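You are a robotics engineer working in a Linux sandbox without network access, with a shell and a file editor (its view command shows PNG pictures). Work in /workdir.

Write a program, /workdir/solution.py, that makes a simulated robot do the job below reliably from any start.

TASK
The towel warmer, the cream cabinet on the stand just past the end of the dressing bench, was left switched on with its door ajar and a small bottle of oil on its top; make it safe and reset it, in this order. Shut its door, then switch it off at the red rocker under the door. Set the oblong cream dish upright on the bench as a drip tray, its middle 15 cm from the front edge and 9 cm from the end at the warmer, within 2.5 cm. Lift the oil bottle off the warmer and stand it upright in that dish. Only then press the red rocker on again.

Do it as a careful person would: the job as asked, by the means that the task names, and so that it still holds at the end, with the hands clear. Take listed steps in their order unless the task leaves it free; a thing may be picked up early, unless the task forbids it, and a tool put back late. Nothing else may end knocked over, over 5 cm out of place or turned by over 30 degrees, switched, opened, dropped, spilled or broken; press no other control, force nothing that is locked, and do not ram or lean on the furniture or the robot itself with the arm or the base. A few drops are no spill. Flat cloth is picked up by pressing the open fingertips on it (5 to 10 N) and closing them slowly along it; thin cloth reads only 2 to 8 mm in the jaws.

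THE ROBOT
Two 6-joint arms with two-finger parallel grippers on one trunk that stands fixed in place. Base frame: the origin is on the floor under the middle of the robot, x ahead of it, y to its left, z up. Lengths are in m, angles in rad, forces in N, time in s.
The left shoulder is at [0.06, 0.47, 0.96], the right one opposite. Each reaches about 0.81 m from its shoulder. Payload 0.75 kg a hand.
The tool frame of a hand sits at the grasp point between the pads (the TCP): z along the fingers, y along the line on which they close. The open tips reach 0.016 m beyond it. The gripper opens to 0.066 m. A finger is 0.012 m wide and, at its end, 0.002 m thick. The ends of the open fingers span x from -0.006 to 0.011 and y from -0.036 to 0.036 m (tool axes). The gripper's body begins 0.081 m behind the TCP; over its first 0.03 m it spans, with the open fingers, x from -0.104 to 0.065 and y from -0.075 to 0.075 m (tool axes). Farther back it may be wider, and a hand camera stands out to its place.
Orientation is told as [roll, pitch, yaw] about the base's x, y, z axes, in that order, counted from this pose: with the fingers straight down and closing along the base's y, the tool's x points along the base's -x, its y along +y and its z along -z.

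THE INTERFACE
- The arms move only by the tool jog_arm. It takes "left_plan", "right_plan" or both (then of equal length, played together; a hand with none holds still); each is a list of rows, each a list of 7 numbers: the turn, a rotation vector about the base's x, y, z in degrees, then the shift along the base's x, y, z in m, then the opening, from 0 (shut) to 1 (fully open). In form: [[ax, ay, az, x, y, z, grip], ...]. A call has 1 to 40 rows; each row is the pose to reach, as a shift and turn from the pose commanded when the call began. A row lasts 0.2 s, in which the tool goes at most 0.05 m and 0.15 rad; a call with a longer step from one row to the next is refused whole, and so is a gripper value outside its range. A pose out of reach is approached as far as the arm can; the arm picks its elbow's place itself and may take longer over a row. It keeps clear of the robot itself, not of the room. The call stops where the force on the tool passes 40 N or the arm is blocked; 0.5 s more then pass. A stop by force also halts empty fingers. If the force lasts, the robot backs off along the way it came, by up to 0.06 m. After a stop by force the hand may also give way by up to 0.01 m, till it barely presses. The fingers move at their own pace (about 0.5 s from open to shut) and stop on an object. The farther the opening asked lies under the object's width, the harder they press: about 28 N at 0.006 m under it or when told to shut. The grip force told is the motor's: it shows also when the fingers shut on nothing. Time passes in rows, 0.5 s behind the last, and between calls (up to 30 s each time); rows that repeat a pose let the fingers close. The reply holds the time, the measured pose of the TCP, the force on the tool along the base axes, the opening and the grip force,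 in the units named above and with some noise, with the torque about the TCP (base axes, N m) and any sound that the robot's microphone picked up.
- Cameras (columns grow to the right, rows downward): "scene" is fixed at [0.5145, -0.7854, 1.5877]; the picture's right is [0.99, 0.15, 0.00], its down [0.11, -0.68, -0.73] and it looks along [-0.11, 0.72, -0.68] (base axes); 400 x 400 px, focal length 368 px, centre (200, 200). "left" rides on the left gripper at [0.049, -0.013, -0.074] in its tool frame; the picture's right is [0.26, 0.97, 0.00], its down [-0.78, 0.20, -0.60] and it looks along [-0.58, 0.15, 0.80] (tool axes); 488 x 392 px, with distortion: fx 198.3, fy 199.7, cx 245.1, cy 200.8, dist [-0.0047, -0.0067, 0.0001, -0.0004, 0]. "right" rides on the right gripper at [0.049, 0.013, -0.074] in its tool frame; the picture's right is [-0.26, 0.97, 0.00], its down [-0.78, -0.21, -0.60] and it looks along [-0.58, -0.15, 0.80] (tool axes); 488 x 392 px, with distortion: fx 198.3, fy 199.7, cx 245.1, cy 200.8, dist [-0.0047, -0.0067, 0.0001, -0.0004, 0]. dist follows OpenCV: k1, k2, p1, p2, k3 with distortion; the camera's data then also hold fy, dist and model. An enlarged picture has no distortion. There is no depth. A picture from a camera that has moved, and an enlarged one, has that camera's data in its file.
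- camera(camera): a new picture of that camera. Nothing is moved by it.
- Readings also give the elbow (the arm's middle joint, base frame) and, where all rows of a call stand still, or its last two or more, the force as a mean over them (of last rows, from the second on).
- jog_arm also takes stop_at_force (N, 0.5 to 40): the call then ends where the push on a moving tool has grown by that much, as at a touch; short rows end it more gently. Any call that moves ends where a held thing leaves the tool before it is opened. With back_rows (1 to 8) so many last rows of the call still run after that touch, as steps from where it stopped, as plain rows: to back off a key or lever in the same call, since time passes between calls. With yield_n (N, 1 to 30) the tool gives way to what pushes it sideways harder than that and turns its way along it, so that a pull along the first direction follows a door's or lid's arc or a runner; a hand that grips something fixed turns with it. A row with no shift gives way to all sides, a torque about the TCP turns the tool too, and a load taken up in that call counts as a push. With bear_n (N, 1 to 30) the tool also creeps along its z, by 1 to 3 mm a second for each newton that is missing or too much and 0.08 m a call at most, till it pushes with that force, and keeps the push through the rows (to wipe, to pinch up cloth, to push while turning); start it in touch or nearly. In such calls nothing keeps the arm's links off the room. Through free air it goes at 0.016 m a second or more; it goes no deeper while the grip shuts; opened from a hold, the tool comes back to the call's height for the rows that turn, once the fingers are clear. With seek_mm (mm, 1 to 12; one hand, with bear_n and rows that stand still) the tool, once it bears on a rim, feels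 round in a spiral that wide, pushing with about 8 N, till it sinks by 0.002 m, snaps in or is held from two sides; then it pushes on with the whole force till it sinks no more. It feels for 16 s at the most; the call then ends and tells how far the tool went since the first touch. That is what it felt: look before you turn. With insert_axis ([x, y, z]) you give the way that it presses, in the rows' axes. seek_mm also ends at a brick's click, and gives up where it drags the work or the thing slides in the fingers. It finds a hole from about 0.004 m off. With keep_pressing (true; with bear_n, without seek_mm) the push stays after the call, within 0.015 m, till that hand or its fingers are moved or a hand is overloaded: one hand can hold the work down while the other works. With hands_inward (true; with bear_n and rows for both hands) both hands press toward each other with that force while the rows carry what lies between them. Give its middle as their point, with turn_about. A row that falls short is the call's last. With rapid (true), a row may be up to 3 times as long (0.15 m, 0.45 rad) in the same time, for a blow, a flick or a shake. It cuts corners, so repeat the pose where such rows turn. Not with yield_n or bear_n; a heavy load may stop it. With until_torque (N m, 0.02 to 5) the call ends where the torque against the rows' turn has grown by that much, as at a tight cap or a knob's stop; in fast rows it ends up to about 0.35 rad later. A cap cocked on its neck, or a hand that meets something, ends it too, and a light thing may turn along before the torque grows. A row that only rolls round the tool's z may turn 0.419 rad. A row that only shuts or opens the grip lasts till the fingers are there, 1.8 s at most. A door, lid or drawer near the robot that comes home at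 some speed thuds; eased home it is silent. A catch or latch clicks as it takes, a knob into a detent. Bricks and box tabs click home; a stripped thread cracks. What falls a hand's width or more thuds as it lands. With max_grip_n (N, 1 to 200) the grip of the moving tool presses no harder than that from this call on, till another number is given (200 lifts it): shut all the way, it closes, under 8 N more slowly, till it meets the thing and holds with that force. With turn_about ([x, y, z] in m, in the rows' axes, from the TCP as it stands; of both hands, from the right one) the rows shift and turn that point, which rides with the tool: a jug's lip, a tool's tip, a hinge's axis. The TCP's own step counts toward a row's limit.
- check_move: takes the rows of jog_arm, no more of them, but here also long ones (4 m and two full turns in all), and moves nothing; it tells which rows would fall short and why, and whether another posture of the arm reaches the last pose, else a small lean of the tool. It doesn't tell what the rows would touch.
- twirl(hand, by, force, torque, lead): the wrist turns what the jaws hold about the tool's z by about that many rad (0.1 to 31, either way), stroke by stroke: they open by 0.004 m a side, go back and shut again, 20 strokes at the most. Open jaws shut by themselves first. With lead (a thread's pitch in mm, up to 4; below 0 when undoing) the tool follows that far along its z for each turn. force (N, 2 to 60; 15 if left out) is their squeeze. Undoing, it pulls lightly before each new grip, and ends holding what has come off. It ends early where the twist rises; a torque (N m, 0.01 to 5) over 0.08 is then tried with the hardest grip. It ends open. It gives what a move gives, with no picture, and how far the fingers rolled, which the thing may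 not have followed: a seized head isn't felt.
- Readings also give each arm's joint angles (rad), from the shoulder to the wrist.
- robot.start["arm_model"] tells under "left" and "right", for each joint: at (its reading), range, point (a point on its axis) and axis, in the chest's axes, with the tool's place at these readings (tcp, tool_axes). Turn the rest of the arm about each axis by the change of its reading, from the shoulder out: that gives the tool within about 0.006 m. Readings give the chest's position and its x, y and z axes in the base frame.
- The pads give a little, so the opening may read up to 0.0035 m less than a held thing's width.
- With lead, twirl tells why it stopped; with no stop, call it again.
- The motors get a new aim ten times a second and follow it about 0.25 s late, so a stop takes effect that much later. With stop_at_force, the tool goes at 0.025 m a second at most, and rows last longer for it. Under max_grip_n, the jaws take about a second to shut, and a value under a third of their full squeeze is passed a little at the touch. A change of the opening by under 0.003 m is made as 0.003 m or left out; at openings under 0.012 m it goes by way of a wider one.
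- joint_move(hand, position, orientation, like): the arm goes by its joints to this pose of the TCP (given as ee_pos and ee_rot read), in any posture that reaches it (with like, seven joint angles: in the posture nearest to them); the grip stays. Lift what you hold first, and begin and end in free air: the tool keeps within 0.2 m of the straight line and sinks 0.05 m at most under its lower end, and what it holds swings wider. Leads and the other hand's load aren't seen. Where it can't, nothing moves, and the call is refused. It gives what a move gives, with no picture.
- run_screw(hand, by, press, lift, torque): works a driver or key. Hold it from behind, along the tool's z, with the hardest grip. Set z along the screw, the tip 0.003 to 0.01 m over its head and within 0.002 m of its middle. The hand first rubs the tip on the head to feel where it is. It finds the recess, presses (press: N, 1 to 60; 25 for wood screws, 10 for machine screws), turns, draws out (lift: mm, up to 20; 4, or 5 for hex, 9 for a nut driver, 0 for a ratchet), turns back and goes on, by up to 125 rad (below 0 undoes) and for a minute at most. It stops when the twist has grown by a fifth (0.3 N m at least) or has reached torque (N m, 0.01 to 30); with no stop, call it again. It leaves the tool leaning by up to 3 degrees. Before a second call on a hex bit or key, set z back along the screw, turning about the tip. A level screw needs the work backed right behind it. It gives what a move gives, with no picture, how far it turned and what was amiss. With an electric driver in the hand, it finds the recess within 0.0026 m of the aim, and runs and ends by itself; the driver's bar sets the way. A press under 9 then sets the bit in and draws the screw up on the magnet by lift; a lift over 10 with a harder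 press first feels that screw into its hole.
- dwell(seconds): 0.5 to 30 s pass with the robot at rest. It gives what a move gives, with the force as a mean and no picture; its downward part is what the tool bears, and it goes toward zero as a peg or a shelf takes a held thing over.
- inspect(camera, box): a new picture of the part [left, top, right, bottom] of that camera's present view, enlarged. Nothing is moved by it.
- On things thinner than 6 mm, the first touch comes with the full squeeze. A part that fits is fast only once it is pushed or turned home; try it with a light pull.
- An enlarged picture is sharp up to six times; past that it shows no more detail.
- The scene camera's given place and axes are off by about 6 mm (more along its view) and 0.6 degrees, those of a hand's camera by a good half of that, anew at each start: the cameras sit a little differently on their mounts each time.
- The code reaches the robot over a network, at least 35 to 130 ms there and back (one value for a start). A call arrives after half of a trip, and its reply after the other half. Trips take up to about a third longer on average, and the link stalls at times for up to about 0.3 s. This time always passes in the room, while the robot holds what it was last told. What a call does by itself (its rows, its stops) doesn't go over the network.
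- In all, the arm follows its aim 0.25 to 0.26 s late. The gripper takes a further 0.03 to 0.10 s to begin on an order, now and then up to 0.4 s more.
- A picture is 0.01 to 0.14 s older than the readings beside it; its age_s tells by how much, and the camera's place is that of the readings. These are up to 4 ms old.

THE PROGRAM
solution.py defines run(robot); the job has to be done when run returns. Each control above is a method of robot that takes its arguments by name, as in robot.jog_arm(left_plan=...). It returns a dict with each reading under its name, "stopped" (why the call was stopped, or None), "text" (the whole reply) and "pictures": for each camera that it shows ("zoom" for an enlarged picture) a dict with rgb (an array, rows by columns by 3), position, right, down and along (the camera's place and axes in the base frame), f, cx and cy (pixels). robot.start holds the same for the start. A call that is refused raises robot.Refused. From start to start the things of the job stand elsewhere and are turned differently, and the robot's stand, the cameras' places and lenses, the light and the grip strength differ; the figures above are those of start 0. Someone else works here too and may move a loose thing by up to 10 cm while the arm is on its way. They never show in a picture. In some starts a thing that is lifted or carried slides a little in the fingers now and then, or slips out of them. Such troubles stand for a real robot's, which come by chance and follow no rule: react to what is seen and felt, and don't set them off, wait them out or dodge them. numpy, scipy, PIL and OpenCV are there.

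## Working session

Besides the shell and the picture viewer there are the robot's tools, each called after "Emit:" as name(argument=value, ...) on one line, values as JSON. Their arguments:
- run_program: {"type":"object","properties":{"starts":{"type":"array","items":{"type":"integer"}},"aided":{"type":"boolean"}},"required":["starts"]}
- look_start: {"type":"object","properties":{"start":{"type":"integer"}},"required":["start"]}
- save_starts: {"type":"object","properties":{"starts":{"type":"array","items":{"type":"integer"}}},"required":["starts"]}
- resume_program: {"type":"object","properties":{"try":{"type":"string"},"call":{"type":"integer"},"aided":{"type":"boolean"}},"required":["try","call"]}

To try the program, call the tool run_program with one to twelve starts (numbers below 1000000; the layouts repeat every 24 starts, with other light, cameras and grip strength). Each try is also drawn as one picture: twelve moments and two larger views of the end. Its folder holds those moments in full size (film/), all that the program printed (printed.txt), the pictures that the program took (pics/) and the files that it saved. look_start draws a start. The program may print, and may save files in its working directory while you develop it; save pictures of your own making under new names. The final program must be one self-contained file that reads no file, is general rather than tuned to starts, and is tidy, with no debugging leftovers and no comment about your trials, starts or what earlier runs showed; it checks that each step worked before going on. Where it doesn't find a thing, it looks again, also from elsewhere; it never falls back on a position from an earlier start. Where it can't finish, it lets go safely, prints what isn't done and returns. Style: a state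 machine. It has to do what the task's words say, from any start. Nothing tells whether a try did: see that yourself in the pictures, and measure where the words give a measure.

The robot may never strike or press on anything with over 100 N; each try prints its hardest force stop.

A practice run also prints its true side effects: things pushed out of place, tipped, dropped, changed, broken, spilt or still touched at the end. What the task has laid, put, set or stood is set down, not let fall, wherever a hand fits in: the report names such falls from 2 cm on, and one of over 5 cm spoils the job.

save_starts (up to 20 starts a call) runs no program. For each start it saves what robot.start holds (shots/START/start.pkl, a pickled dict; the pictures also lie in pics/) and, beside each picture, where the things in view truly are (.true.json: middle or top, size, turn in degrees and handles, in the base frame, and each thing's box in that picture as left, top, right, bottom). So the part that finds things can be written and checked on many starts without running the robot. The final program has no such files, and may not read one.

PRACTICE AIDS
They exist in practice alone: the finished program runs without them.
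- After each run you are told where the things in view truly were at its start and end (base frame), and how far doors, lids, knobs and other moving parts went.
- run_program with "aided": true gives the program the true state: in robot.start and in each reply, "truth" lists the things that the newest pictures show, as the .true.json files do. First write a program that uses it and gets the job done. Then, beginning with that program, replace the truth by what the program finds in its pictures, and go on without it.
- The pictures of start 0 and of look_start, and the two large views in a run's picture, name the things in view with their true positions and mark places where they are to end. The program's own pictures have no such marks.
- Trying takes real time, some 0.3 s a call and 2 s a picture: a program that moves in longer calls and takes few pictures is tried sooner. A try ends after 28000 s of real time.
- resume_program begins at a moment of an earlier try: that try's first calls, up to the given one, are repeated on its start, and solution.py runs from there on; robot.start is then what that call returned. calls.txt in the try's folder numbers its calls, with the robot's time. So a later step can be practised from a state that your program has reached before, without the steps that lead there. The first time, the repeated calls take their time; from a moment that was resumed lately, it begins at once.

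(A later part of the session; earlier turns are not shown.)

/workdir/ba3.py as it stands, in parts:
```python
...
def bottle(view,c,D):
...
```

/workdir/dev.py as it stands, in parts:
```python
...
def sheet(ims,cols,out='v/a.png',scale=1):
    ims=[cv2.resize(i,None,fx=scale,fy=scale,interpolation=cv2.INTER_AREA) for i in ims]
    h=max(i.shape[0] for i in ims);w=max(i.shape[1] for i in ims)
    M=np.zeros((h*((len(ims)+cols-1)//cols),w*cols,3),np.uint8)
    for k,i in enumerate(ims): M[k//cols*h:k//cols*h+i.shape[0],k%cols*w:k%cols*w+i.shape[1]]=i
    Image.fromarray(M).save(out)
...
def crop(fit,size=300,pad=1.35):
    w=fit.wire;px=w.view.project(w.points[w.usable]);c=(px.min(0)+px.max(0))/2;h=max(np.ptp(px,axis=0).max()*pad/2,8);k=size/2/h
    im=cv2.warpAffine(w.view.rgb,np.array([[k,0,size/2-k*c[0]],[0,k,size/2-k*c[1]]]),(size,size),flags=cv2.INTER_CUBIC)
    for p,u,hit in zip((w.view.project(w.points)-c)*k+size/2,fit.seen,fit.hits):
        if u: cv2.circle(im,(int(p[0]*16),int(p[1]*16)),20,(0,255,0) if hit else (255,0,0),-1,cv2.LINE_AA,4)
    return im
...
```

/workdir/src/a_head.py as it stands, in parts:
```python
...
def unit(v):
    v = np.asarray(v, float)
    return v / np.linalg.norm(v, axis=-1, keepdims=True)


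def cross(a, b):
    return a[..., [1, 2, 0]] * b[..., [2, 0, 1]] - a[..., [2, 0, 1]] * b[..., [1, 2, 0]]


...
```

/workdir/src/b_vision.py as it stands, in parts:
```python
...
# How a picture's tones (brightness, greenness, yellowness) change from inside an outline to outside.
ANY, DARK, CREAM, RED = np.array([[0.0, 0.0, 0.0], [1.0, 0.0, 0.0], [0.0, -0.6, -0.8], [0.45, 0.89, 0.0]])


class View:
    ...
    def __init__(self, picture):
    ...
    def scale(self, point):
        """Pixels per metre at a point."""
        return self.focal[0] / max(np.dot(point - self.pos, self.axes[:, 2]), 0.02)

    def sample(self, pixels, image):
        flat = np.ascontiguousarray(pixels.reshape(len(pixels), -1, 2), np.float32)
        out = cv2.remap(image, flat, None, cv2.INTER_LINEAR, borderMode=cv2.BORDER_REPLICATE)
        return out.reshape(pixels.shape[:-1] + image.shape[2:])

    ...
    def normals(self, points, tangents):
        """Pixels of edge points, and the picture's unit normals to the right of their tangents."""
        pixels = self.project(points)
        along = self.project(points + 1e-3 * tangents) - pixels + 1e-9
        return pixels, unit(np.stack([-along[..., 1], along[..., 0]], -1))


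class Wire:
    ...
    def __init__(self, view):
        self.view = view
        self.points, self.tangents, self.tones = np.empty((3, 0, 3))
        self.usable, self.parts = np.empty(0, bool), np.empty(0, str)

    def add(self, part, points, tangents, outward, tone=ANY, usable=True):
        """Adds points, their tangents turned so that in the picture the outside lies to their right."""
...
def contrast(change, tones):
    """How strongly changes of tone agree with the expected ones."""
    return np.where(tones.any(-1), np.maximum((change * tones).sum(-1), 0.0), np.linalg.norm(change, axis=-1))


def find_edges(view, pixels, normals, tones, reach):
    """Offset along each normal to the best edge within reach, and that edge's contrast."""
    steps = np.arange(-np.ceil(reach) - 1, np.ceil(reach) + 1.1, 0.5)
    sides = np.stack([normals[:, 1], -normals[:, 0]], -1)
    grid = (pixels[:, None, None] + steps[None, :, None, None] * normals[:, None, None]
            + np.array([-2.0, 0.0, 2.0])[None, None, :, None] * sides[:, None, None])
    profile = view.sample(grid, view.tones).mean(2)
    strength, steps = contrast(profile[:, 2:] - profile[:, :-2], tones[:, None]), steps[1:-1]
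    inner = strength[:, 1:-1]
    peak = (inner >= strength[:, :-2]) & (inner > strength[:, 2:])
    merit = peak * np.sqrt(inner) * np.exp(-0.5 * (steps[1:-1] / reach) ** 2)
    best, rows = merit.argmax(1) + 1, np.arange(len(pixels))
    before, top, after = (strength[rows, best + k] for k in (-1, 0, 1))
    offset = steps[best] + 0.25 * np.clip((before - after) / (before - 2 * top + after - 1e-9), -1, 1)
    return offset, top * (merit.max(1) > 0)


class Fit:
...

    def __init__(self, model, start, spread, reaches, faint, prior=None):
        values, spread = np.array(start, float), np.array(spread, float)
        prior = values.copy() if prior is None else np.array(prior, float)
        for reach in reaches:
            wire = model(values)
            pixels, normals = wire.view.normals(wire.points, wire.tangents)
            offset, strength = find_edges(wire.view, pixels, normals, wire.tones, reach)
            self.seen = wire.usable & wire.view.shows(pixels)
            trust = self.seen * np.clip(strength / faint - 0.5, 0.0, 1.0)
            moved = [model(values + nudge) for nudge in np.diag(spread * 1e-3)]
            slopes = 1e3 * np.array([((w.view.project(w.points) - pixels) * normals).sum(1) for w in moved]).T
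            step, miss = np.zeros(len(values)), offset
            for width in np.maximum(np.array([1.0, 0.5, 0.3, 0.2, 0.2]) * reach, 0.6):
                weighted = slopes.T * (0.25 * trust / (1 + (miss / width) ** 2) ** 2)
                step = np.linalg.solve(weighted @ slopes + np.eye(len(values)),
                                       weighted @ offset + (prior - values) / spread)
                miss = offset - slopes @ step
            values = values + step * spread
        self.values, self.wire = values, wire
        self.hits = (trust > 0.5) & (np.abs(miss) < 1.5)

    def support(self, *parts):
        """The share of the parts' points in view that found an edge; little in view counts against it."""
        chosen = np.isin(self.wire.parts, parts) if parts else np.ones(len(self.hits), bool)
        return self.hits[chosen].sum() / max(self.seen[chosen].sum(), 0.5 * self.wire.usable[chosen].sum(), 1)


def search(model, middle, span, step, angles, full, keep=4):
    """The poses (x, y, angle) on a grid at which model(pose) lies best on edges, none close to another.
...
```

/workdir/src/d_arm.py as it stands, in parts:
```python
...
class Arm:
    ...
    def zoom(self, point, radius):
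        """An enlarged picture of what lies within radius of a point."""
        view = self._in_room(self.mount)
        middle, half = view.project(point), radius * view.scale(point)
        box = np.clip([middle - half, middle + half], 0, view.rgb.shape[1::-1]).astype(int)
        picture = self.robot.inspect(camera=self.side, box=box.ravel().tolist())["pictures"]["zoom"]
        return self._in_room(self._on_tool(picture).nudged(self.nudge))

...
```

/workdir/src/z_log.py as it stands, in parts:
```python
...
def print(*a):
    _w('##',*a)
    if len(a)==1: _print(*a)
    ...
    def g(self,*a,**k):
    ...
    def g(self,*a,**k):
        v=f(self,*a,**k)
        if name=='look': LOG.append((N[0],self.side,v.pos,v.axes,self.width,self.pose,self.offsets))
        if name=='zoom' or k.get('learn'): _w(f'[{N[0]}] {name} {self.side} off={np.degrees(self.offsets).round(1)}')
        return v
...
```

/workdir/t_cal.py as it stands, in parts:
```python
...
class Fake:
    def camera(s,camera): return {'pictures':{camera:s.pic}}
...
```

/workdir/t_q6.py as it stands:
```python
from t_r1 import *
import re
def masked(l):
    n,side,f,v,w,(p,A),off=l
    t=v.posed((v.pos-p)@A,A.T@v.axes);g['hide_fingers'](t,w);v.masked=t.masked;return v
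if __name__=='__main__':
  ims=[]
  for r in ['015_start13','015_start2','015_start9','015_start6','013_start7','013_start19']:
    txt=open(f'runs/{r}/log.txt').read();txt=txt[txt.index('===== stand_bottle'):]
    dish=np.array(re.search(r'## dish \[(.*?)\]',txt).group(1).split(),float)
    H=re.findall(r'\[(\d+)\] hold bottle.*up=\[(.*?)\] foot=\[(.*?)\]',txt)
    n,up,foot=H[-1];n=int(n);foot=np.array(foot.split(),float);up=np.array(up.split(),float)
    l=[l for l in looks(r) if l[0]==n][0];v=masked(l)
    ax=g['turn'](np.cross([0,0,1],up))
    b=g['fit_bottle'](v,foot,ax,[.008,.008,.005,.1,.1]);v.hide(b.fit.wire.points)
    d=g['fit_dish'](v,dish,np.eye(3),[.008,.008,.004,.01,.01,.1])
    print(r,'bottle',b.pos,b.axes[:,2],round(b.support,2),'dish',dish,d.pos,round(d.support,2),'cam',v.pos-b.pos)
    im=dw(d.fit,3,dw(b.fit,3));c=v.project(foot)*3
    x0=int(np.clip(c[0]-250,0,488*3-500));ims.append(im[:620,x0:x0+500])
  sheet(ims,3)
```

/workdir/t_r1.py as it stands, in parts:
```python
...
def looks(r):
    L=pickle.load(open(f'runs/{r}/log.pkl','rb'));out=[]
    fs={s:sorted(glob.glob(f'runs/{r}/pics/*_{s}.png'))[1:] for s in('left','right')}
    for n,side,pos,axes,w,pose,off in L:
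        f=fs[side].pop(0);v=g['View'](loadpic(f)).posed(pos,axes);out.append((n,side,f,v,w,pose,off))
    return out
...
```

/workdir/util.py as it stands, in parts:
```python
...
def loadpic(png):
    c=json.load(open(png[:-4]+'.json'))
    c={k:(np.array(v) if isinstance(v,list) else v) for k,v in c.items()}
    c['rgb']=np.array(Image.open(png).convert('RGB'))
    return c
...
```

View /workdir/v/a.png

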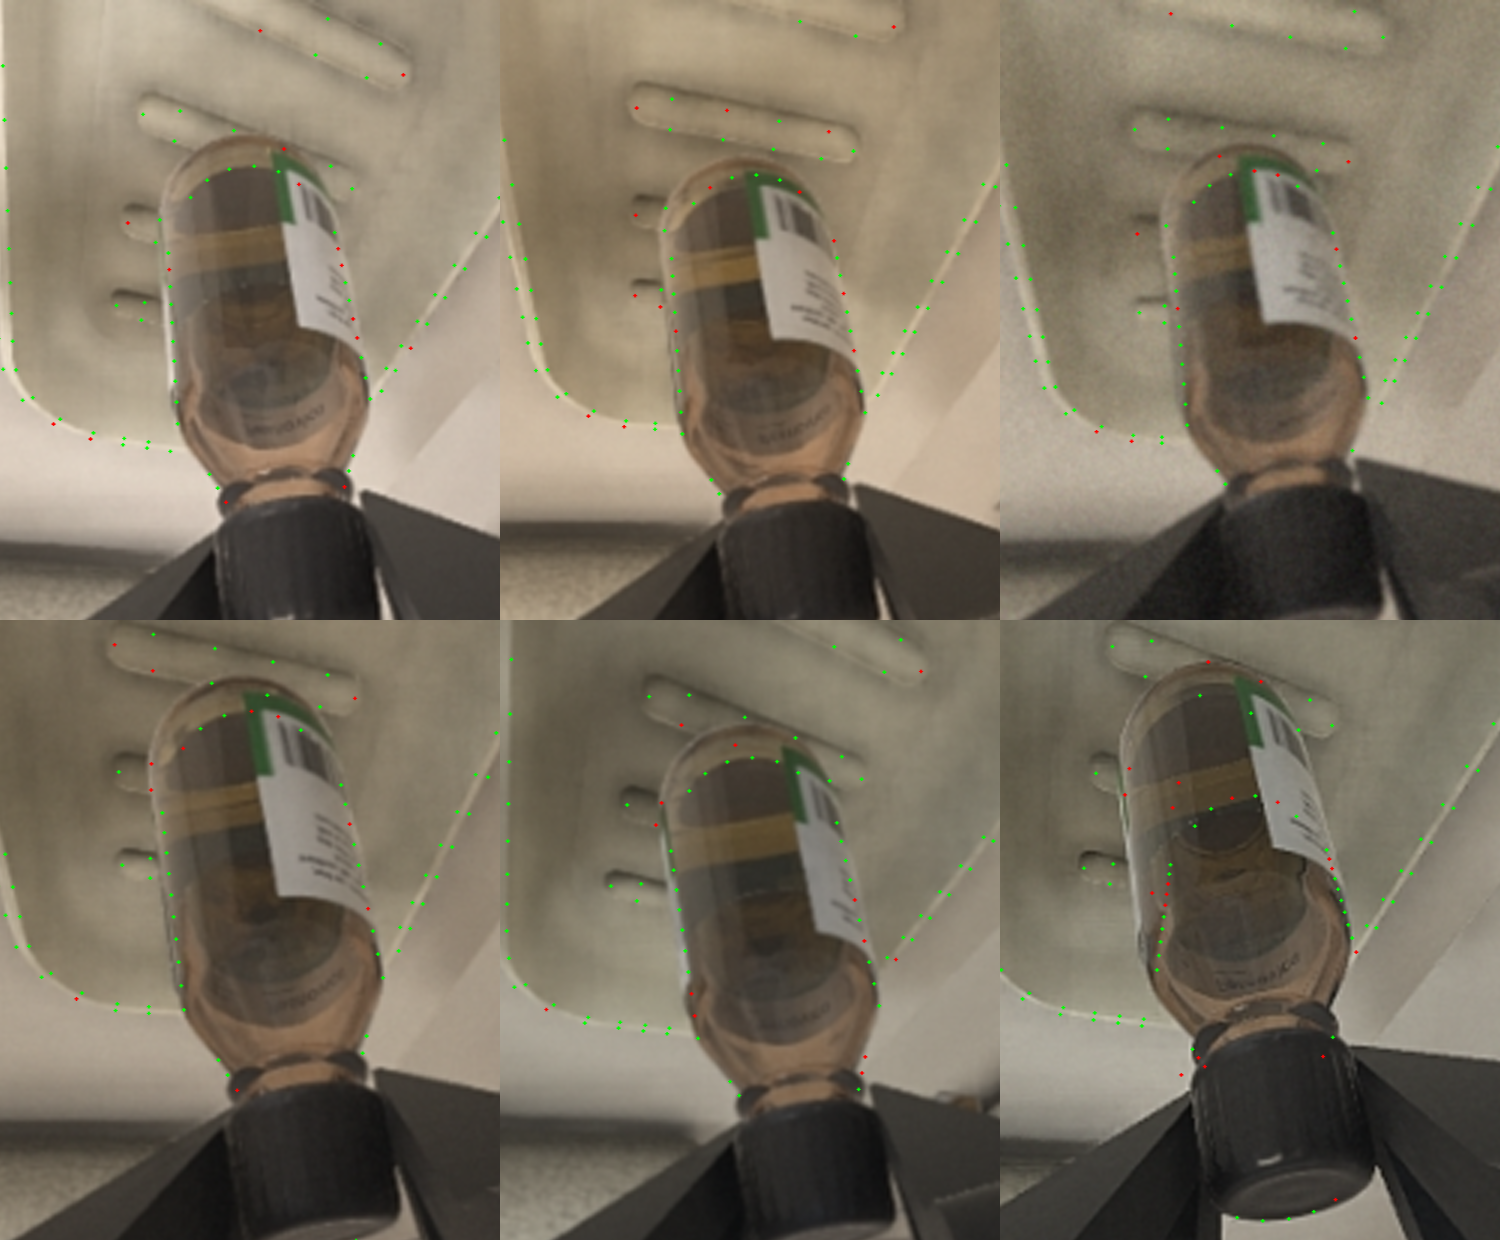

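```bash
cd /workdir && sed -n 160,192p runs/015_start13/log.txt >/dev/null; grep -n "" runs/015_start13/calls.txt | sed -n 160,192p | cut -d: -f2 | tr '\n' ';'; grep -E "^\[(16[3-9]|17[0-4]|12[0-9]|13[0-9]|140)\]" runs/015_start13/log.txt | cut -c1-140; cat > solution.py <<'E'
def run(robot):
    for side in ("left", "right"):
        robot.camera(camera=side)
        robot.inspect(camera=side, box=[150, 0, 380, 230])
        robot.inspect(camera=side, box=[190, 20, 320, 150])
E
```

```text
160 167.5 s joint_move;161 170.9 s jog_arm;162 171.6 s jog_arm;163 171.7 s camera;164 173.2 s jog_arm;165 174.3 s jog_arm;166 174.4 s camera;167 175.6 s jog_arm;168 175.6 s camera;169 177.0 s jog_arm;170 177.0 s camera;171 180.4 s jog_arm;172 181.8 s jog_arm;173 182.5 s jog_arm;174 182.6 s camera;175 184.4 s jog_arm;176 186.5 s jog_arm;177 186.6 s camera;178 189.0 s jog_arm;179 189.1 s camera;180 190.9 s jog_arm;181 190.9 s camera;182 191.7 s jog_arm;183 192.4 s jog_arm;184 193.2 s jog_arm;185 193.9 s jog_arm;186 194.7 s jog_arm;187 195.4 s jog_arm;188 196.2 s jog_arm;189 196.9 s jog_arm;190 199.7 s jog_arm;191 201.8 s jog_arm;192 204.6 s jog_arm;[120] look left off=[-0.9 -0.1 -0.1  1.8 -0.9  1.7]
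[120] sight bottle (array([0.5327, 0.1886, 1.141 ]), np.float64(0.0), np.float64(0.98))
[121] t=122.2 l grip p=[0.4378 0.243  1.2239]  w=0.066 F=[0.0, -0.9, 5.5] 
[122] t=123.6 l glide p=[0.4883 0.2159 1.2273] err=[-1.3  1.7 -1.3] rot=0.3 w=0.066 F=[-11.0, 4.9, -9.3] 
[123] follow bottle (array([0.5308, 0.1889, 1.1409]), np.float64(0.0), np.float64(0.86))
[124] t=124.8 l glide p=[0.5117 0.2021 1.2225] err=[ 2.2  0.4 -0.2] rot=0.3 w=0.066 F=[-11.5, 7.9, -7.1] 
[125] follow bottle (array([0.5307, 0.1889, 1.1409]), np.float64(0.0), np.float64(0.88))
[126] t=126.2 l glide p=[0.5296 0.1909 1.218 ] err=[0.2 1.2 0.7] rot=0.5 w=0.066 F=[-13.4, 7.3, -6.2] 
[127] follow bottle (array([0.5309, 0.1888, 1.1408]), np.float64(0.0), np.float64(0.87))
[128] t=128.9 l grip p=[0.5304 0.1907 1.2188]  w=0.0216 F=[-8.4, 4.7, -0.1] 
[129] t=130.2 l glide p=[0.5296 0.1905 1.2361] err=[ 0.  -0.5 -1.9] rot=0.4 w=0.0216 F=[-13.0, 7.1, -11.1] 
[130] hold bottle d=[-1.8  1.8  1.9] turn=[-0.  -0.9  0.1] up=[-0.009  0.009  1.   ] foot=[0.5333 0.1885 1.1603]  0.72
[131] t=134.2 l glide p=[ 0.3648 -0.0051  1.2371] err=[-0.6 -1.2  1.2] rot=2.2 w=0.0216 F=[-9.8, 13.8, -11.1] 
[132] hold bottle d=[ 1.8 -1.8 -2.1] turn=[-0.1  0.2  0.4] up=[0.026 0.016 1.   ] foot=[ 0.3618 -0.0083  1.1601]  0.85
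[133] t=137.5 l glide p=[ 0.37   -0.046   1.0563] err=[-3.2 -1.4 -0.8] rot=1.0 w=0.0216 F=[2.8, -2.2, 6.3] 
[134] t=138.2 l glide p=[ 0.3729 -0.0449  1.056 ] err=[-0.3 -0.3 -1. ] rot=0.7 w=0.0216 F=[-9.4, 13.6, -2.6] 
[135] hold bottle d=[ 0.3  0.3 -0.6] turn=[ 0.2  0.6 -0.8] up=[ 0.009 -0.007  1.   ] foot=[ 0.3724 -0.0457  0.9788]  0.81
[136] t=140.7 l glide p=[ 0.3729 -0.0455  0.9276] err=[ 1.  -0.2  0.4] rot=1.1 w=0.0216 F=[1.0, -1.0, 6.4] 
[137] hold bottle d=[-0.3 -0.   1.1] turn=[ 0.  -0.2 -0.1] up=[-0.016 -0.006  1.   ] foot=[ 0.3749 -0.047   0.8505]  0.92
[138] t=142.2 l glide p=[ 0.3949 -0.0357  0.9036] err=[-1.4 -0.8  1.4] rot=1.0 w=0.0216 F=[-7.9, 10.7, 6.3] 
[139] t=143.4 l glide p=[ 0.3974 -0.0364  0.8909] err=[ 1.1 -1.4  1.7] rot=0.3 w=0.0216 F=[-7.8, 11.1, 7.1] 
[140] hold bottle d=[ 1.2  0.2 -1.4] turn=[-0.1  1.   0.5] up=[-0.003 -0.017  1.   ] foot=[ 0.3979 -0.037   0.8128]  1.0
[163] look right off=[-0.3  0.5  0.5  2.8  1.6  1.3]
[163] sight bottle (array([ 0.3872, -0.0321,  0.7923]), np.float64(-0.0), np.float64(0.81))
[164] t=173.2 r grip p=[ 0.367  -0.077   0.9452]  w=0.066 F=[-8.4, -9.2, -0.3] 
[165] t=174.3 r glide p=[ 0.3716 -0.0548  0.91  ] err=[1.8 0.5 0.5] rot=0.2 w=0.066 F=[-6.2, -11.5, 0.6] 
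[166] follow bottle (array([ 0.3872, -0.0319,  0.7909]), np.float64(-0.0), np.float64(0.81))
[167] t=175.6 r glide p=[ 0.3783 -0.043   0.8861] err=[-0.7 -0.2 -1. ] rot=0.3 w=0.066 F=[-9.0, -10.1, 2.1] 
[168] follow bottle (array([ 0.3869, -0.0323,  0.7913]), np.float64(-0.0), np.float64(0.83))
[169] t=177.0 r glide p=[ 0.3868 -0.0324  0.8668] err=[-0.3 -0.4 -1.3] rot=0.2 w=0.066 F=[-8.9, -11.3, 3.6] 
[170] follow bottle (array([ 0.3864, -0.0329,  0.7916]), np.float64(-0.0), np.float64(0.81))
[171] t=180.4 r grip p=[ 0.3881 -0.0304  0.8682]  w=0.0221 F=[-5.1, -6.3, 3.6] 
[172] t=181.8 r glide p=[ 0.3866 -0.032   0.8825] err=[-0.4 -0.1 -4.3] rot=0.7 w=0.0221 F=[-0.1, 0.0, -8.5] 
[173] t=182.5 r glide p=[ 0.3884 -0.0326  0.8863] err=[ 1.3 -0.8 -0.4] rot=0.3 w=0.0221 F=[8.3, 12.2, -5.1] 
[174] hold bottle d=[-1.4 -0.8  4.1] turn=[ 0.4 -2.1 -0.3] up=[-0.031 -0.02   0.999] foot=[ 0.3906 -0.0316  0.8086]  0.83
```

Emit:
resume_program(try="015_start13", call=181, aided=true)

```text
start 13: the program ran to its end; ended at 191 s after 6 calls; force stops 0; side effects: bath oil/cap is still touched; bath oil does not stay where it was left; picture: runs/016_start13/film.png
truly, at the start (base frame, m): towel warmer door middle [0.388, 0.293, 0.999], turned to 25.0 degrees (shut 0.0, open 110.0); soap dish middle [0.458, -0.288, 0.862], turned 180.0 degrees; oil dropper bottle middle [0.53, 0.19, 1.18], turned 180.0 degrees; lid middle [0.53, 0.19, 1.214], turned -180.0 degrees
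truly, at the end (base frame, m): towel warmer door middle [0.477, 0.279, 0.999], turned to 0.0 degrees (shut 0.0, open 110.0); towel warmer switch middle [0.478, 0.13, 0.834], turned to -7.0 degrees (shut -7.0, open 7.0); soap dish middle [0.503, -0.185, 0.862], turned 179.0 degrees; oil dropper bottle middle [0.5, -0.185, 0.911], turned 136.0 degrees; lid middle [0.503, -0.184, 0.945], turned 136.0 degrees; cream rolled towel middle [0.7, -0.27, 0.893], turned -90.0 degrees; bench top left drawer middle [0.574, -0.329, 0.634], slid to 0.0 (shut 0.0, open 0.43); guest basket middle [0.94, -0.27, 0.9], turned -180.0 degrees
truly, parts that move: towel warmer door turns from 0 (shut) to 110 (open) degrees: 25 at the start, 0 to 25 on the way, 0 at the end; bench top left drawer slides from 0 (shut) to 430 (open) mm: 0 at the start, 0 to 0 on the way, 0 at the end; towel warmer switch turns from -7 (shut) to 7 (open) degrees: -7 at the start, -7 to -7 on the way, -7 at the end
```

```bash
cd /workdir && ls runs/016_start13/pics; cat > t_q1.py <<'E'
from dev import *
fs=sorted(glob.glob('runs/016_start13/pics/*zoom.png'))[-2:]
sheet([cv2.resize(loadpic(f)['rgb'],None,fx=2,fy=2,interpolation=cv2.INTER_CUBIC) for f in fs],2)
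for f in fs: print({k:v for k,v in loadpic(f).items() if k!='rgb'},loadpic(f)['rgb'].shape)
E
python3 t_q1.py
```

```text
210_right.json
210_right.png
211_left.json
211_left.png
212_zoom.json
212_zoom.png
213_zoom.json
213_zoom.png
214_right.json
214_right.png
215_zoom.json
215_zoom.png
216_zoom.json
216_zoom.png
{'position': array([ 0.428 , -0.2092,  0.985 ]), 'right': array([-0.416 ,  0.9052,  0.0862]), 'down': array([0.3428, 0.0683, 0.9369]), 'along': array([ 0.8423,  0.4193, -0.3387]), 'f': 332.7, 'cx': 208.9, 'cy': 342.7, 'age_s': 0.039} (392, 488, 3)
{'position': array([ 0.428 , -0.2092,  0.985 ]), 'right': array([-0.416 ,  0.9052,  0.0862]), 'down': array([0.3428, 0.0683, 0.9369]), 'along': array([ 0.8423,  0.4193, -0.3388]), 'f': 591.7, 'cx': 213.7, 'cy': 542.1, 'age_s': 0.023} (392, 488, 3)
```

View /workdir/v/a.png

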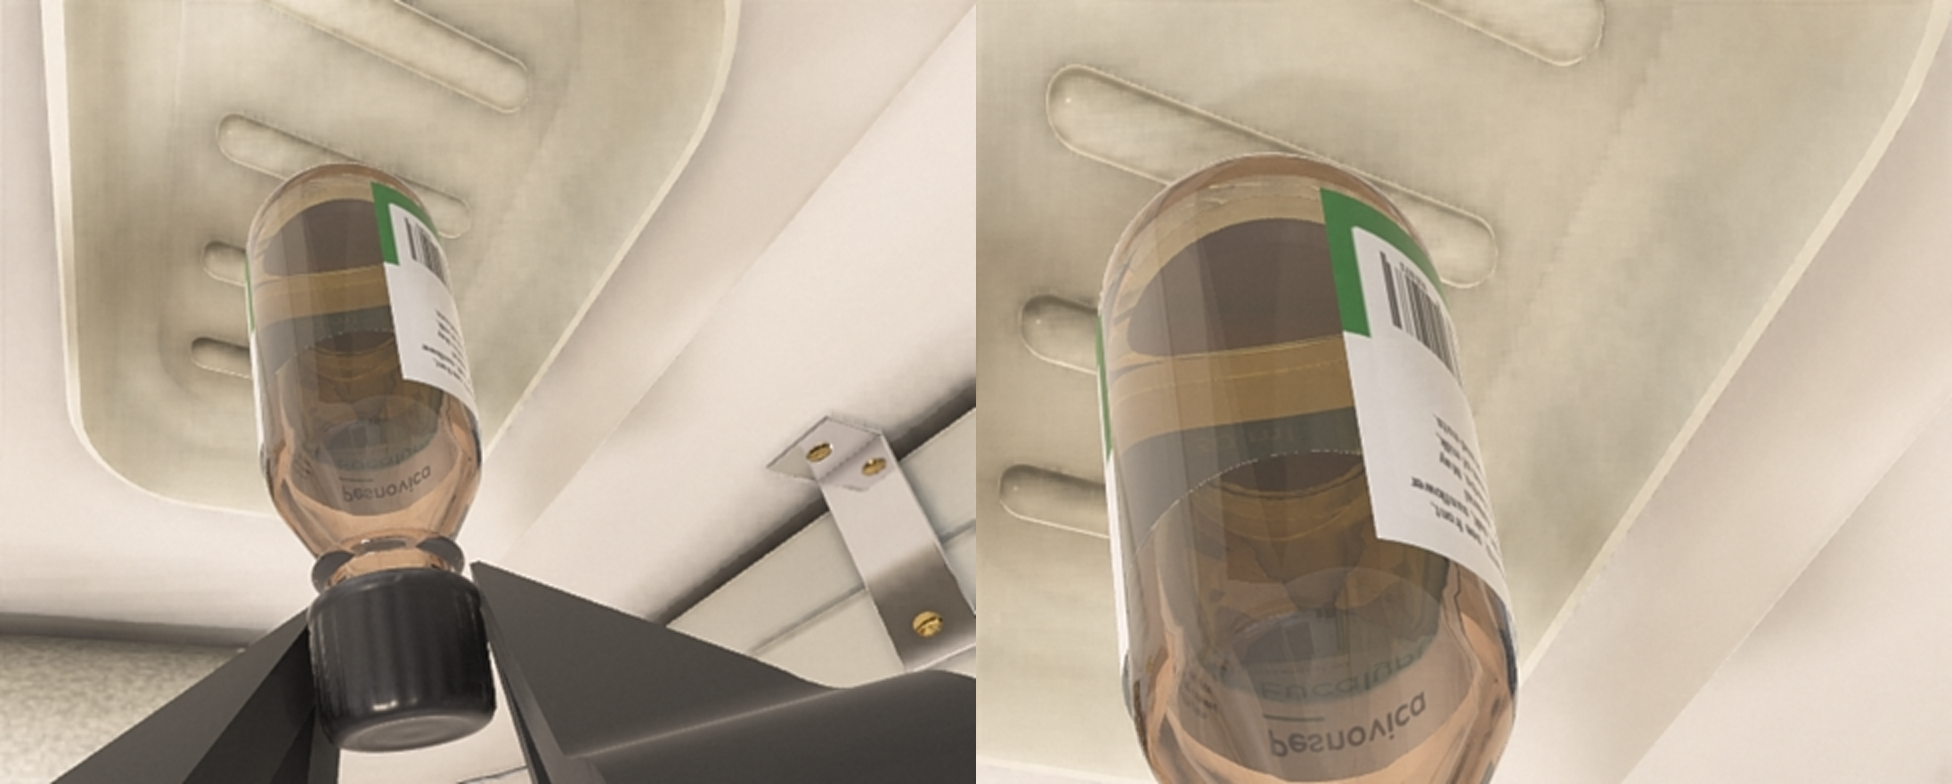

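```bash
cd /workdir && cat > t_q7.py <<'E'
from t_q6 import *
ims=[]
for r in ['015_start13','015_start2','015_start9','015_start6','013_start7','013_start19']:
    txt=open(f'runs/{r}/log.txt').read()
    H=re.findall(r'\[(\d+)\] hold bottle.*up=\[(.*?)\] foot=\[(.*?)\]',txt)
    for k in (-1,4):
        n=int(H[k][0]);l=[l for l in looks(r) if l[0]==n][0];v=l[3]
        t=v.tones[...,1];t=np.clip(128+(t-np.median(t))*450,0,255).astype(np.uint8)
        sl=np.s_[:230,170:330]
        ims.append(np.hstack([v.rgb[sl],np.dstack([t]*3)[sl]]))
sheet([cv2.resize(i,None,fx=1.5,fy=1.5,interpolation=cv2.INTER_CUBIC) for i in ims],4)
E
python3 t_q7.py
```

```text
(no output)
```

View /workdir/v/a.png

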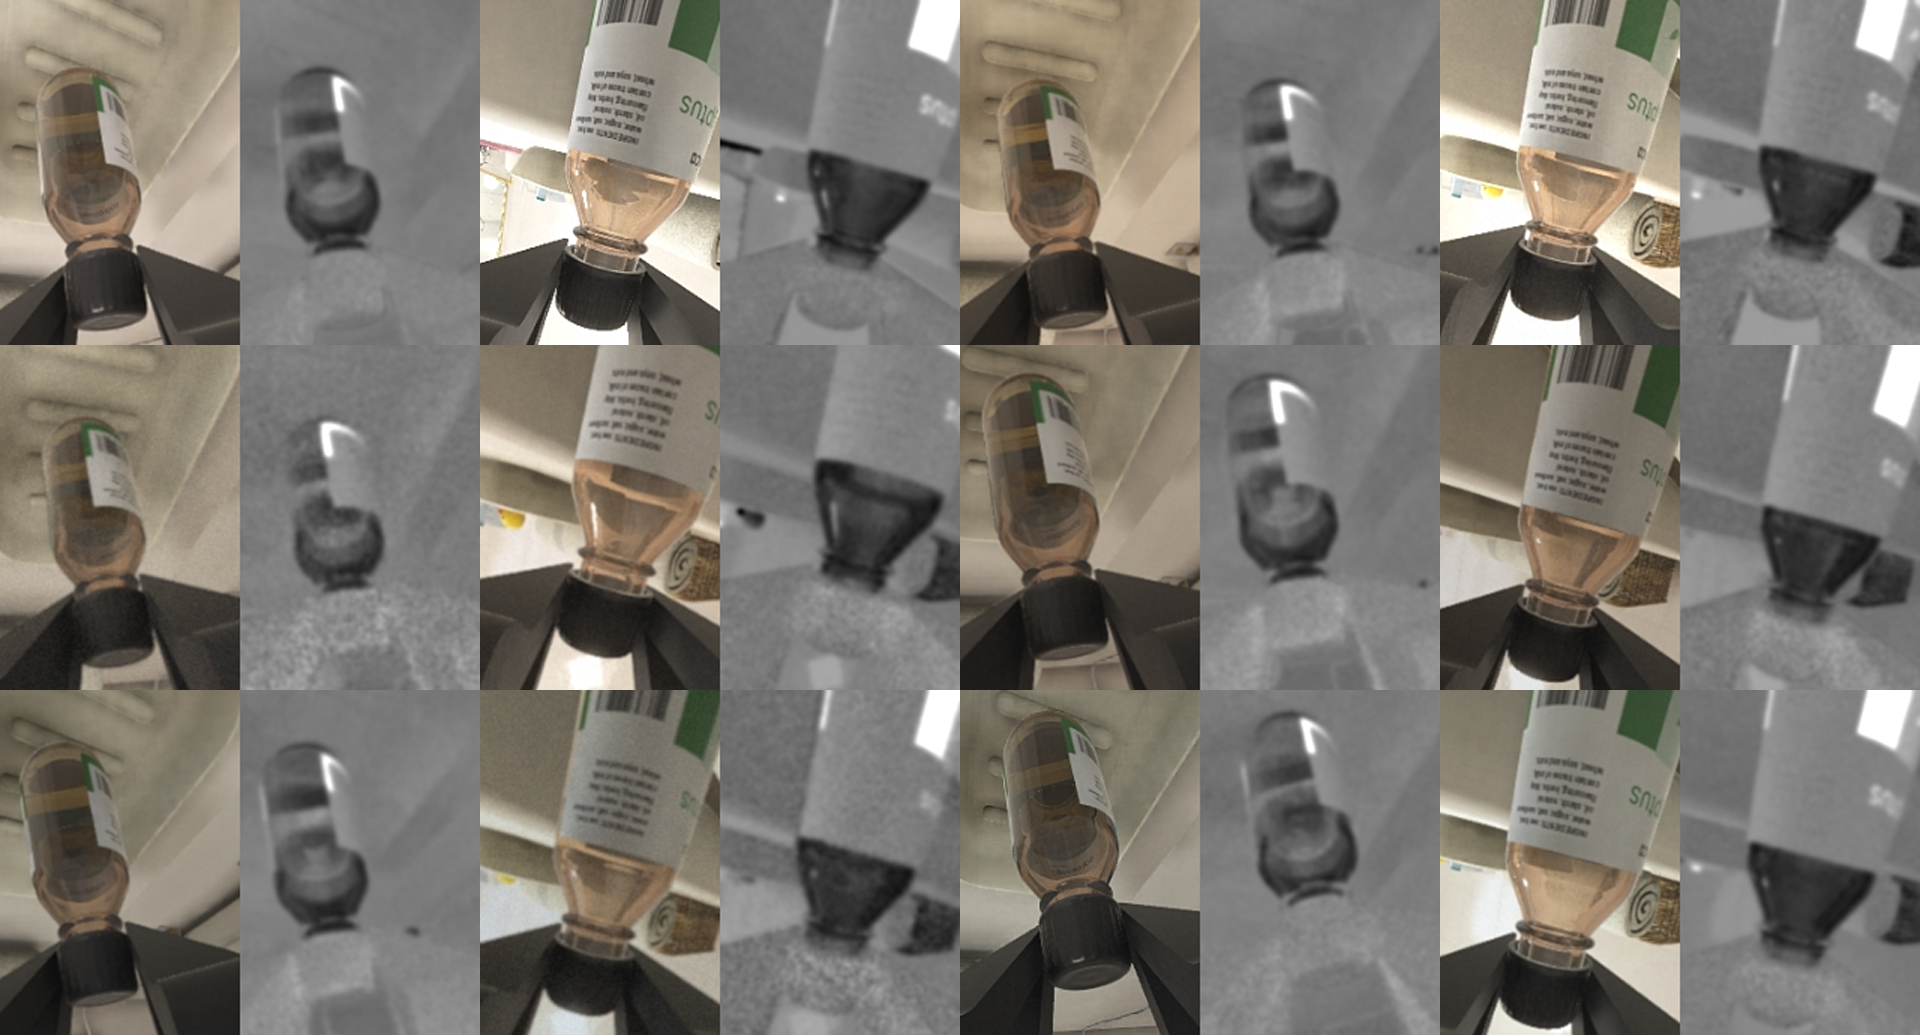

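```bash
cd /workdir && cp -r src src_v2 && python3 - <<'E'
p='src/b_vision.py';s=open(p).read()
s=s.replace('''ANY, DARK, CREAM, RED = np.array([[0.0, 0.0, 0.0], [1.0, 0.0, 0.0], [0.0, -0.6, -0.8], [0.45, 0.89, 0.0]])
''','''ANY, DARK, AMBER = np.array([[0.0, 0.0, 0.0], [1.0, 0.0, 0.0], [0.0, 1.0, 0.0]])
CREAM, RED = np.array([[0.0, -0.6, -0.8], [0.45, 0.89, 0.0]])
''')
old=s[s.index('def find_edges'):s.index('    inner = strength')]
new='''def find_edges(view, pixels, normals, tones, reach, clear=0):
    """Offset along each normal to the best edge within reach, and that edge's contrast.

    The contrast has to last for clear pixels outward, which tells an outline from what lies within it.
    """
    steps = np.arange(-np.ceil(reach) - 1, np.ceil(reach) + 1.1 + clear, 0.5)
    sides = np.stack([normals[:, 1], -normals[:, 0]], -1)
    grid = (pixels[:, None, None] + steps[None, :, None, None] * normals[:, None, None]
            + np.array([-2.0, 0.0, 2.0])[None, None, :, None] * sides[:, None, None])
    profile, count = view.sample(grid, view.tones).mean(2), len(steps) - 2 - 2 * clear
    strength = np.min([contrast(profile[:, k:k + count] - profile[:, :count], tones[:, None])
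                       for k in range(2, 3 + 2 * clear, 2)], 0)
    steps = steps[1:1 + count]
'''
s=s.replace(old,new)
s=s.replace('def __init__(self, model, start, spread, reaches, faint, prior=None):','def __init__(self, model, start, spread, reaches, faint, prior=None, clear=0):')
s=s.replace('wire.tones, reach)\n            self.seen','wire.tones, reach, clear)\n            self.seen')
open(p,'w').write(s)
E
cat > t_q8.py <<'E'
from t_q6 import *
UP=g['UP'];cross=g['cross'];unit=g['unit'];ANY,DARK,AMBER=g['ANY'],g['DARK'],g['AMBER']
D0=dict(rb=.0162,s0=.0155,s1=.0132,s2=.0098,rc=.0114,top=.083,rt=.0111,rf=.0152,zf=.001)
def wire(view,foot,axis,D):
    w,sight=g['Wire'](view),view.pos-foot
    height=sight@axis;far=max(np.linalg.norm(sight-height*axis),1e-6);near=(sight-height*axis)/far;side=cross(axis,near)
    for part,low,high,count,tone in (("body",(0.008,D['rb']),(0.04,D['rb']),7,ANY),
        ("sh",(0.046,D['s0']),(0.050,D['s1']),3,AMBER),("sh",(0.052,D['s1']-.001),(0.058,D['s2']),3,AMBER),("cap",(0.068,D['rc']),(0.08,D['rc']),5,DARK)):
        level,radius=np.linspace(low,high,count).T[...,None];slope=(high[1]-low[1])/(high[0]-low[0])
        cos=np.clip((radius+(height-level)*slope)/far,-.99,.99)
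        for hand in(-1,1):
            out=cos*near+hand*np.sqrt(1-cos**2)*side
            w.add(part,foot+level*axis+radius*out,unit(axis+slope*out),out,tone)
    for part,level,radius,way,span,n,tone in(("cap",D['top'],D['rt'],1,.8,6,DARK),("foot",D['zf'],D['rf'],-1,1.0,10,AMBER)):
        angle=np.linspace(-span,span,n)[:,None]
        out=np.sign((level-height)*way)*np.cos(angle)*near+np.sin(angle)*side
        w.add(part,foot+level*axis+radius*out,cross(axis,out),way*axis,tone)
    return w
def model(view,c,D):
    axis=g['turn']([c[3],c[4],0])[:,2]
    return wire(view,c[:3]-0.074*axis,axis,D)
def dataset(runs):
    out=[]
    for r in runs:
        txt=open(f'runs/{r}/log.txt').read();L={l[0]:l for l in looks(r)};tr=None
        for line in txt.split('\n'):
            m=re.search(r'truth bottle \[(.*?)\] (\d+)',line)
            if m: tr=(np.array(m.group(1).split(','),float),int(m.group(2)))
            m=re.search(r'\[(\d+)\] hold bottle.*up=\[(.*?)\] foot=\[(.*?)\]',line)
            if m: out.append((r,int(m.group(1)),'hold',masked(L[int(m.group(1))]),np.array(m.group(3).split(),float),np.array(m.group(2).split(),float),tr,L[int(m.group(1))]))
            m=re.search(r'\[(\d+)\] (follow|sight) bottle \(array\(\[(.*?)\]',line)
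            if m: out.append((r,int(m.group(1)),m.group(2),masked(L[int(m.group(1))]),np.array(m.group(3).split(','),float),UP,tr,L[int(m.group(1))]))
    return out
RUNS=['015_start13','015_start2','015_start9','015_start6','013_start7','013_start19']
if __name__=='__main__':
    S=dataset(RUNS);ims=[]
    for r,n,kind,v,foot,up,tr,l in S:
        if l[1]!='right' or r not in('015_start13','015_start9','013_start19'): continue
        if up[2]<.99: up=UP;foot=l[5][0]-0.074*UP
        cap=foot+.074*up;lean=.1 if kind=='hold' else .01
        sc=v.scale(foot)
        f=g['Fit'](lambda c:model(v,c,D0),[*cap,-up[1],up[0]],[.004]*3+[lean]*2,g['reaches_for'](v,foot,(.008,.005,.003,.002,.002)),.02,clear=int(.005*sc))
        print(r,n,kind,np.round((f.values[:3]-cap)*1e3,1),np.degrees(f.values[3:]).round(1),'true',tr[1],[round(f.support(p),2) for p in('body','sh','cap','foot')]);ims.append(crop(f,300,1.2))
    sheet(ims[:24],6)
E
python3 t_q8.py
```

```text
015_start13 163 sight [ 0.5  0.7 -1.5] [ 0. -0.] true 0 [np.float64(0.71), np.float64(0.67), np.float64(1.0), np.float64(0.3)]
015_start13 166 follow [ 0.4  0.3 -0.6] [ 0. -0.] true 0 [np.float64(0.79), np.float64(0.83), np.float64(0.81), np.float64(0.2)]
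015_start13 168 follow [ 0.4  0.  -0.3] [ 0. -0.] true 0 [np.float64(0.64), np.float64(0.83), np.float64(1.0), np.float64(0.2)]
015_start13 170 follow [ 0.4  0.3 -0.5] [ 0.  -0.1] true 0 [np.float64(0.79), np.float64(0.83), np.float64(1.0), np.float64(0.3)]
015_start13 174 hold [-1.3 -1.3  0.6] [-0.8  0.2] true 1 [np.float64(0.79), np.float64(0.75), np.float64(0.5), np.float64(0.5)]
015_start13 177 hold [-0.7 -0.5  0.4] [0.3 1.9] true 3 [np.float64(0.79), np.float64(0.83), np.float64(0.62), np.float64(0.6)]
015_start13 179 hold [-0.8 -0.5  0.6] [-1.3  2.8] true 5 [np.float64(0.57), np.float64(0.83), np.float64(0.62), np.float64(0.5)]
015_start13 181 hold [-1.  -1.3  0.8] [-0.7  3.6] true 5 [np.float64(0.64), np.float64(0.83), np.float64(0.62), np.float64(0.5)]
015_start13 247 sight [ 0.8 -1.1 -0.5] [0. 0.] true 10 [np.float64(0.29), np.float64(0.5), np.float64(0.94), np.float64(0.1)]
015_start9 156 sight [ 0.6  0.2 -0.1] [-0. -0.] true 0 [np.float64(0.71), np.float64(0.75), np.float64(1.0), np.float64(0.0)]
015_start9 159 follow [0.  0.1 0. ] [-0. -0.] true 0 [np.float64(0.71), np.float64(0.67), np.float64(1.0), np.float64(0.0)]
015_start9 161 follow [-0.3  0.2  0.1] [-0.1 -0. ] true 0 [np.float64(0.79), np.float64(0.92), np.float64(0.94), np.float64(0.0)]
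015_start9 163 follow [-0.2  0.1  0.1] [-0.  0.] true 0 [np.float64(0.93), np.float64(0.75), np.float64(1.0), np.float64(0.0)]
015_start9 165 follow [-0.1  0.  -0.1] [-0.  0.] true 0 [np.float64(0.93), np.float64(0.83), np.float64(1.0), np.float64(0.0)]
015_start9 167 follow [ 0.1  0.1 -0.1] [0. 0.] true 0 [np.float64(0.79), np.float64(0.75), np.float64(1.0), np.float64(0.0)]
015_start9 170 hold [-0.9 -0.1  0.1] [ 0.1 -1.6] true 1 [np.float64(0.93), np.float64(0.9), np.float64(0.75), np.float64(0.2)]
015_start9 175 hold [-0.5  0.5  0. ] [-2.6 -0.2] true 1 [np.float64(0.86), np.float64(0.89), np.float64(0.62), np.float64(0.3)]
015_start9 177 hold [-1.6 -0.4  0.7] [-0.2  1.6] true 1 [np.float64(0.79), np.float64(1.0), np.float64(0.62), np.float64(0.2)]
015_start9 179 hold [ 0.2 -0.1 -0.1] [0.8 0.1] true 3 [np.float64(1.0), np.float64(0.44), np.float64(0.62), np.float64(0.0)]
015_start9 202 sight [ 0.4 -0.4  0. ] [0. 0.] true 13 [np.float64(0.64), np.float64(1.0), np.float64(0.69), np.float64(0.3)]
013_start19 156 sight [ 0.6  0.2 -0.7] [0.1 0. ] true 0 [np.float64(0.57), np.float64(0.67), np.float64(1.0), np.float64(0.2)]
013_start19 159 follow [ 0.5 -0.  -0.4] [ 0. -0.] true 0 [np.float64(0.86), np.float64(0.67), np.float64(0.75), np.float64(0.3)]
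013_start19 161 follow [ 0.5 -0.1 -0.3] [ 0. -0.] true 0 [np.float64(0.57), np.float64(0.67), np.float64(0.94), np.float64(0.2)]
013_start19 163 follow [ 0.6  0.1 -0.3] [ 0.  -0.1] true 0 [np.float64(0.79), np.float64(0.75), np.float64(1.0), np.float64(0.4)]
013_start19 167 hold [-0.7 -0.9  0.5] [-0.6 -0.4] true 0 [np.float64(0.86), np.float64(0.67), np.float64(0.75), np.float64(0.5)]
013_start19 170 hold [-1.  -0.6  0.7] [-1.5  1.5] true 3 [np.float64(0.64), np.float64(0.67), np.float64(0.75), np.float64(0.5)]
013_start19 172 hold [-1.  -0.4  0.6] [-1.8  2.1] true 3 [np.float64(0.71), np.float64(0.75), np.float64(0.75), np.float64(0.5)]
013_start19 174 hold [-1.7 -0.4 -4.6] [-1.3 -0.2] true 3 [np.float64(0.71), np.float64(0.33), np.float64(0.75), np.float64(0.0)]
013_start19 203 sight [-0.1 -0.6  0.1] [0. 0.] true 13 [np.float64(0.5), np.float64(1.0), np.float64(0.69), np.float64(0.5)]
```

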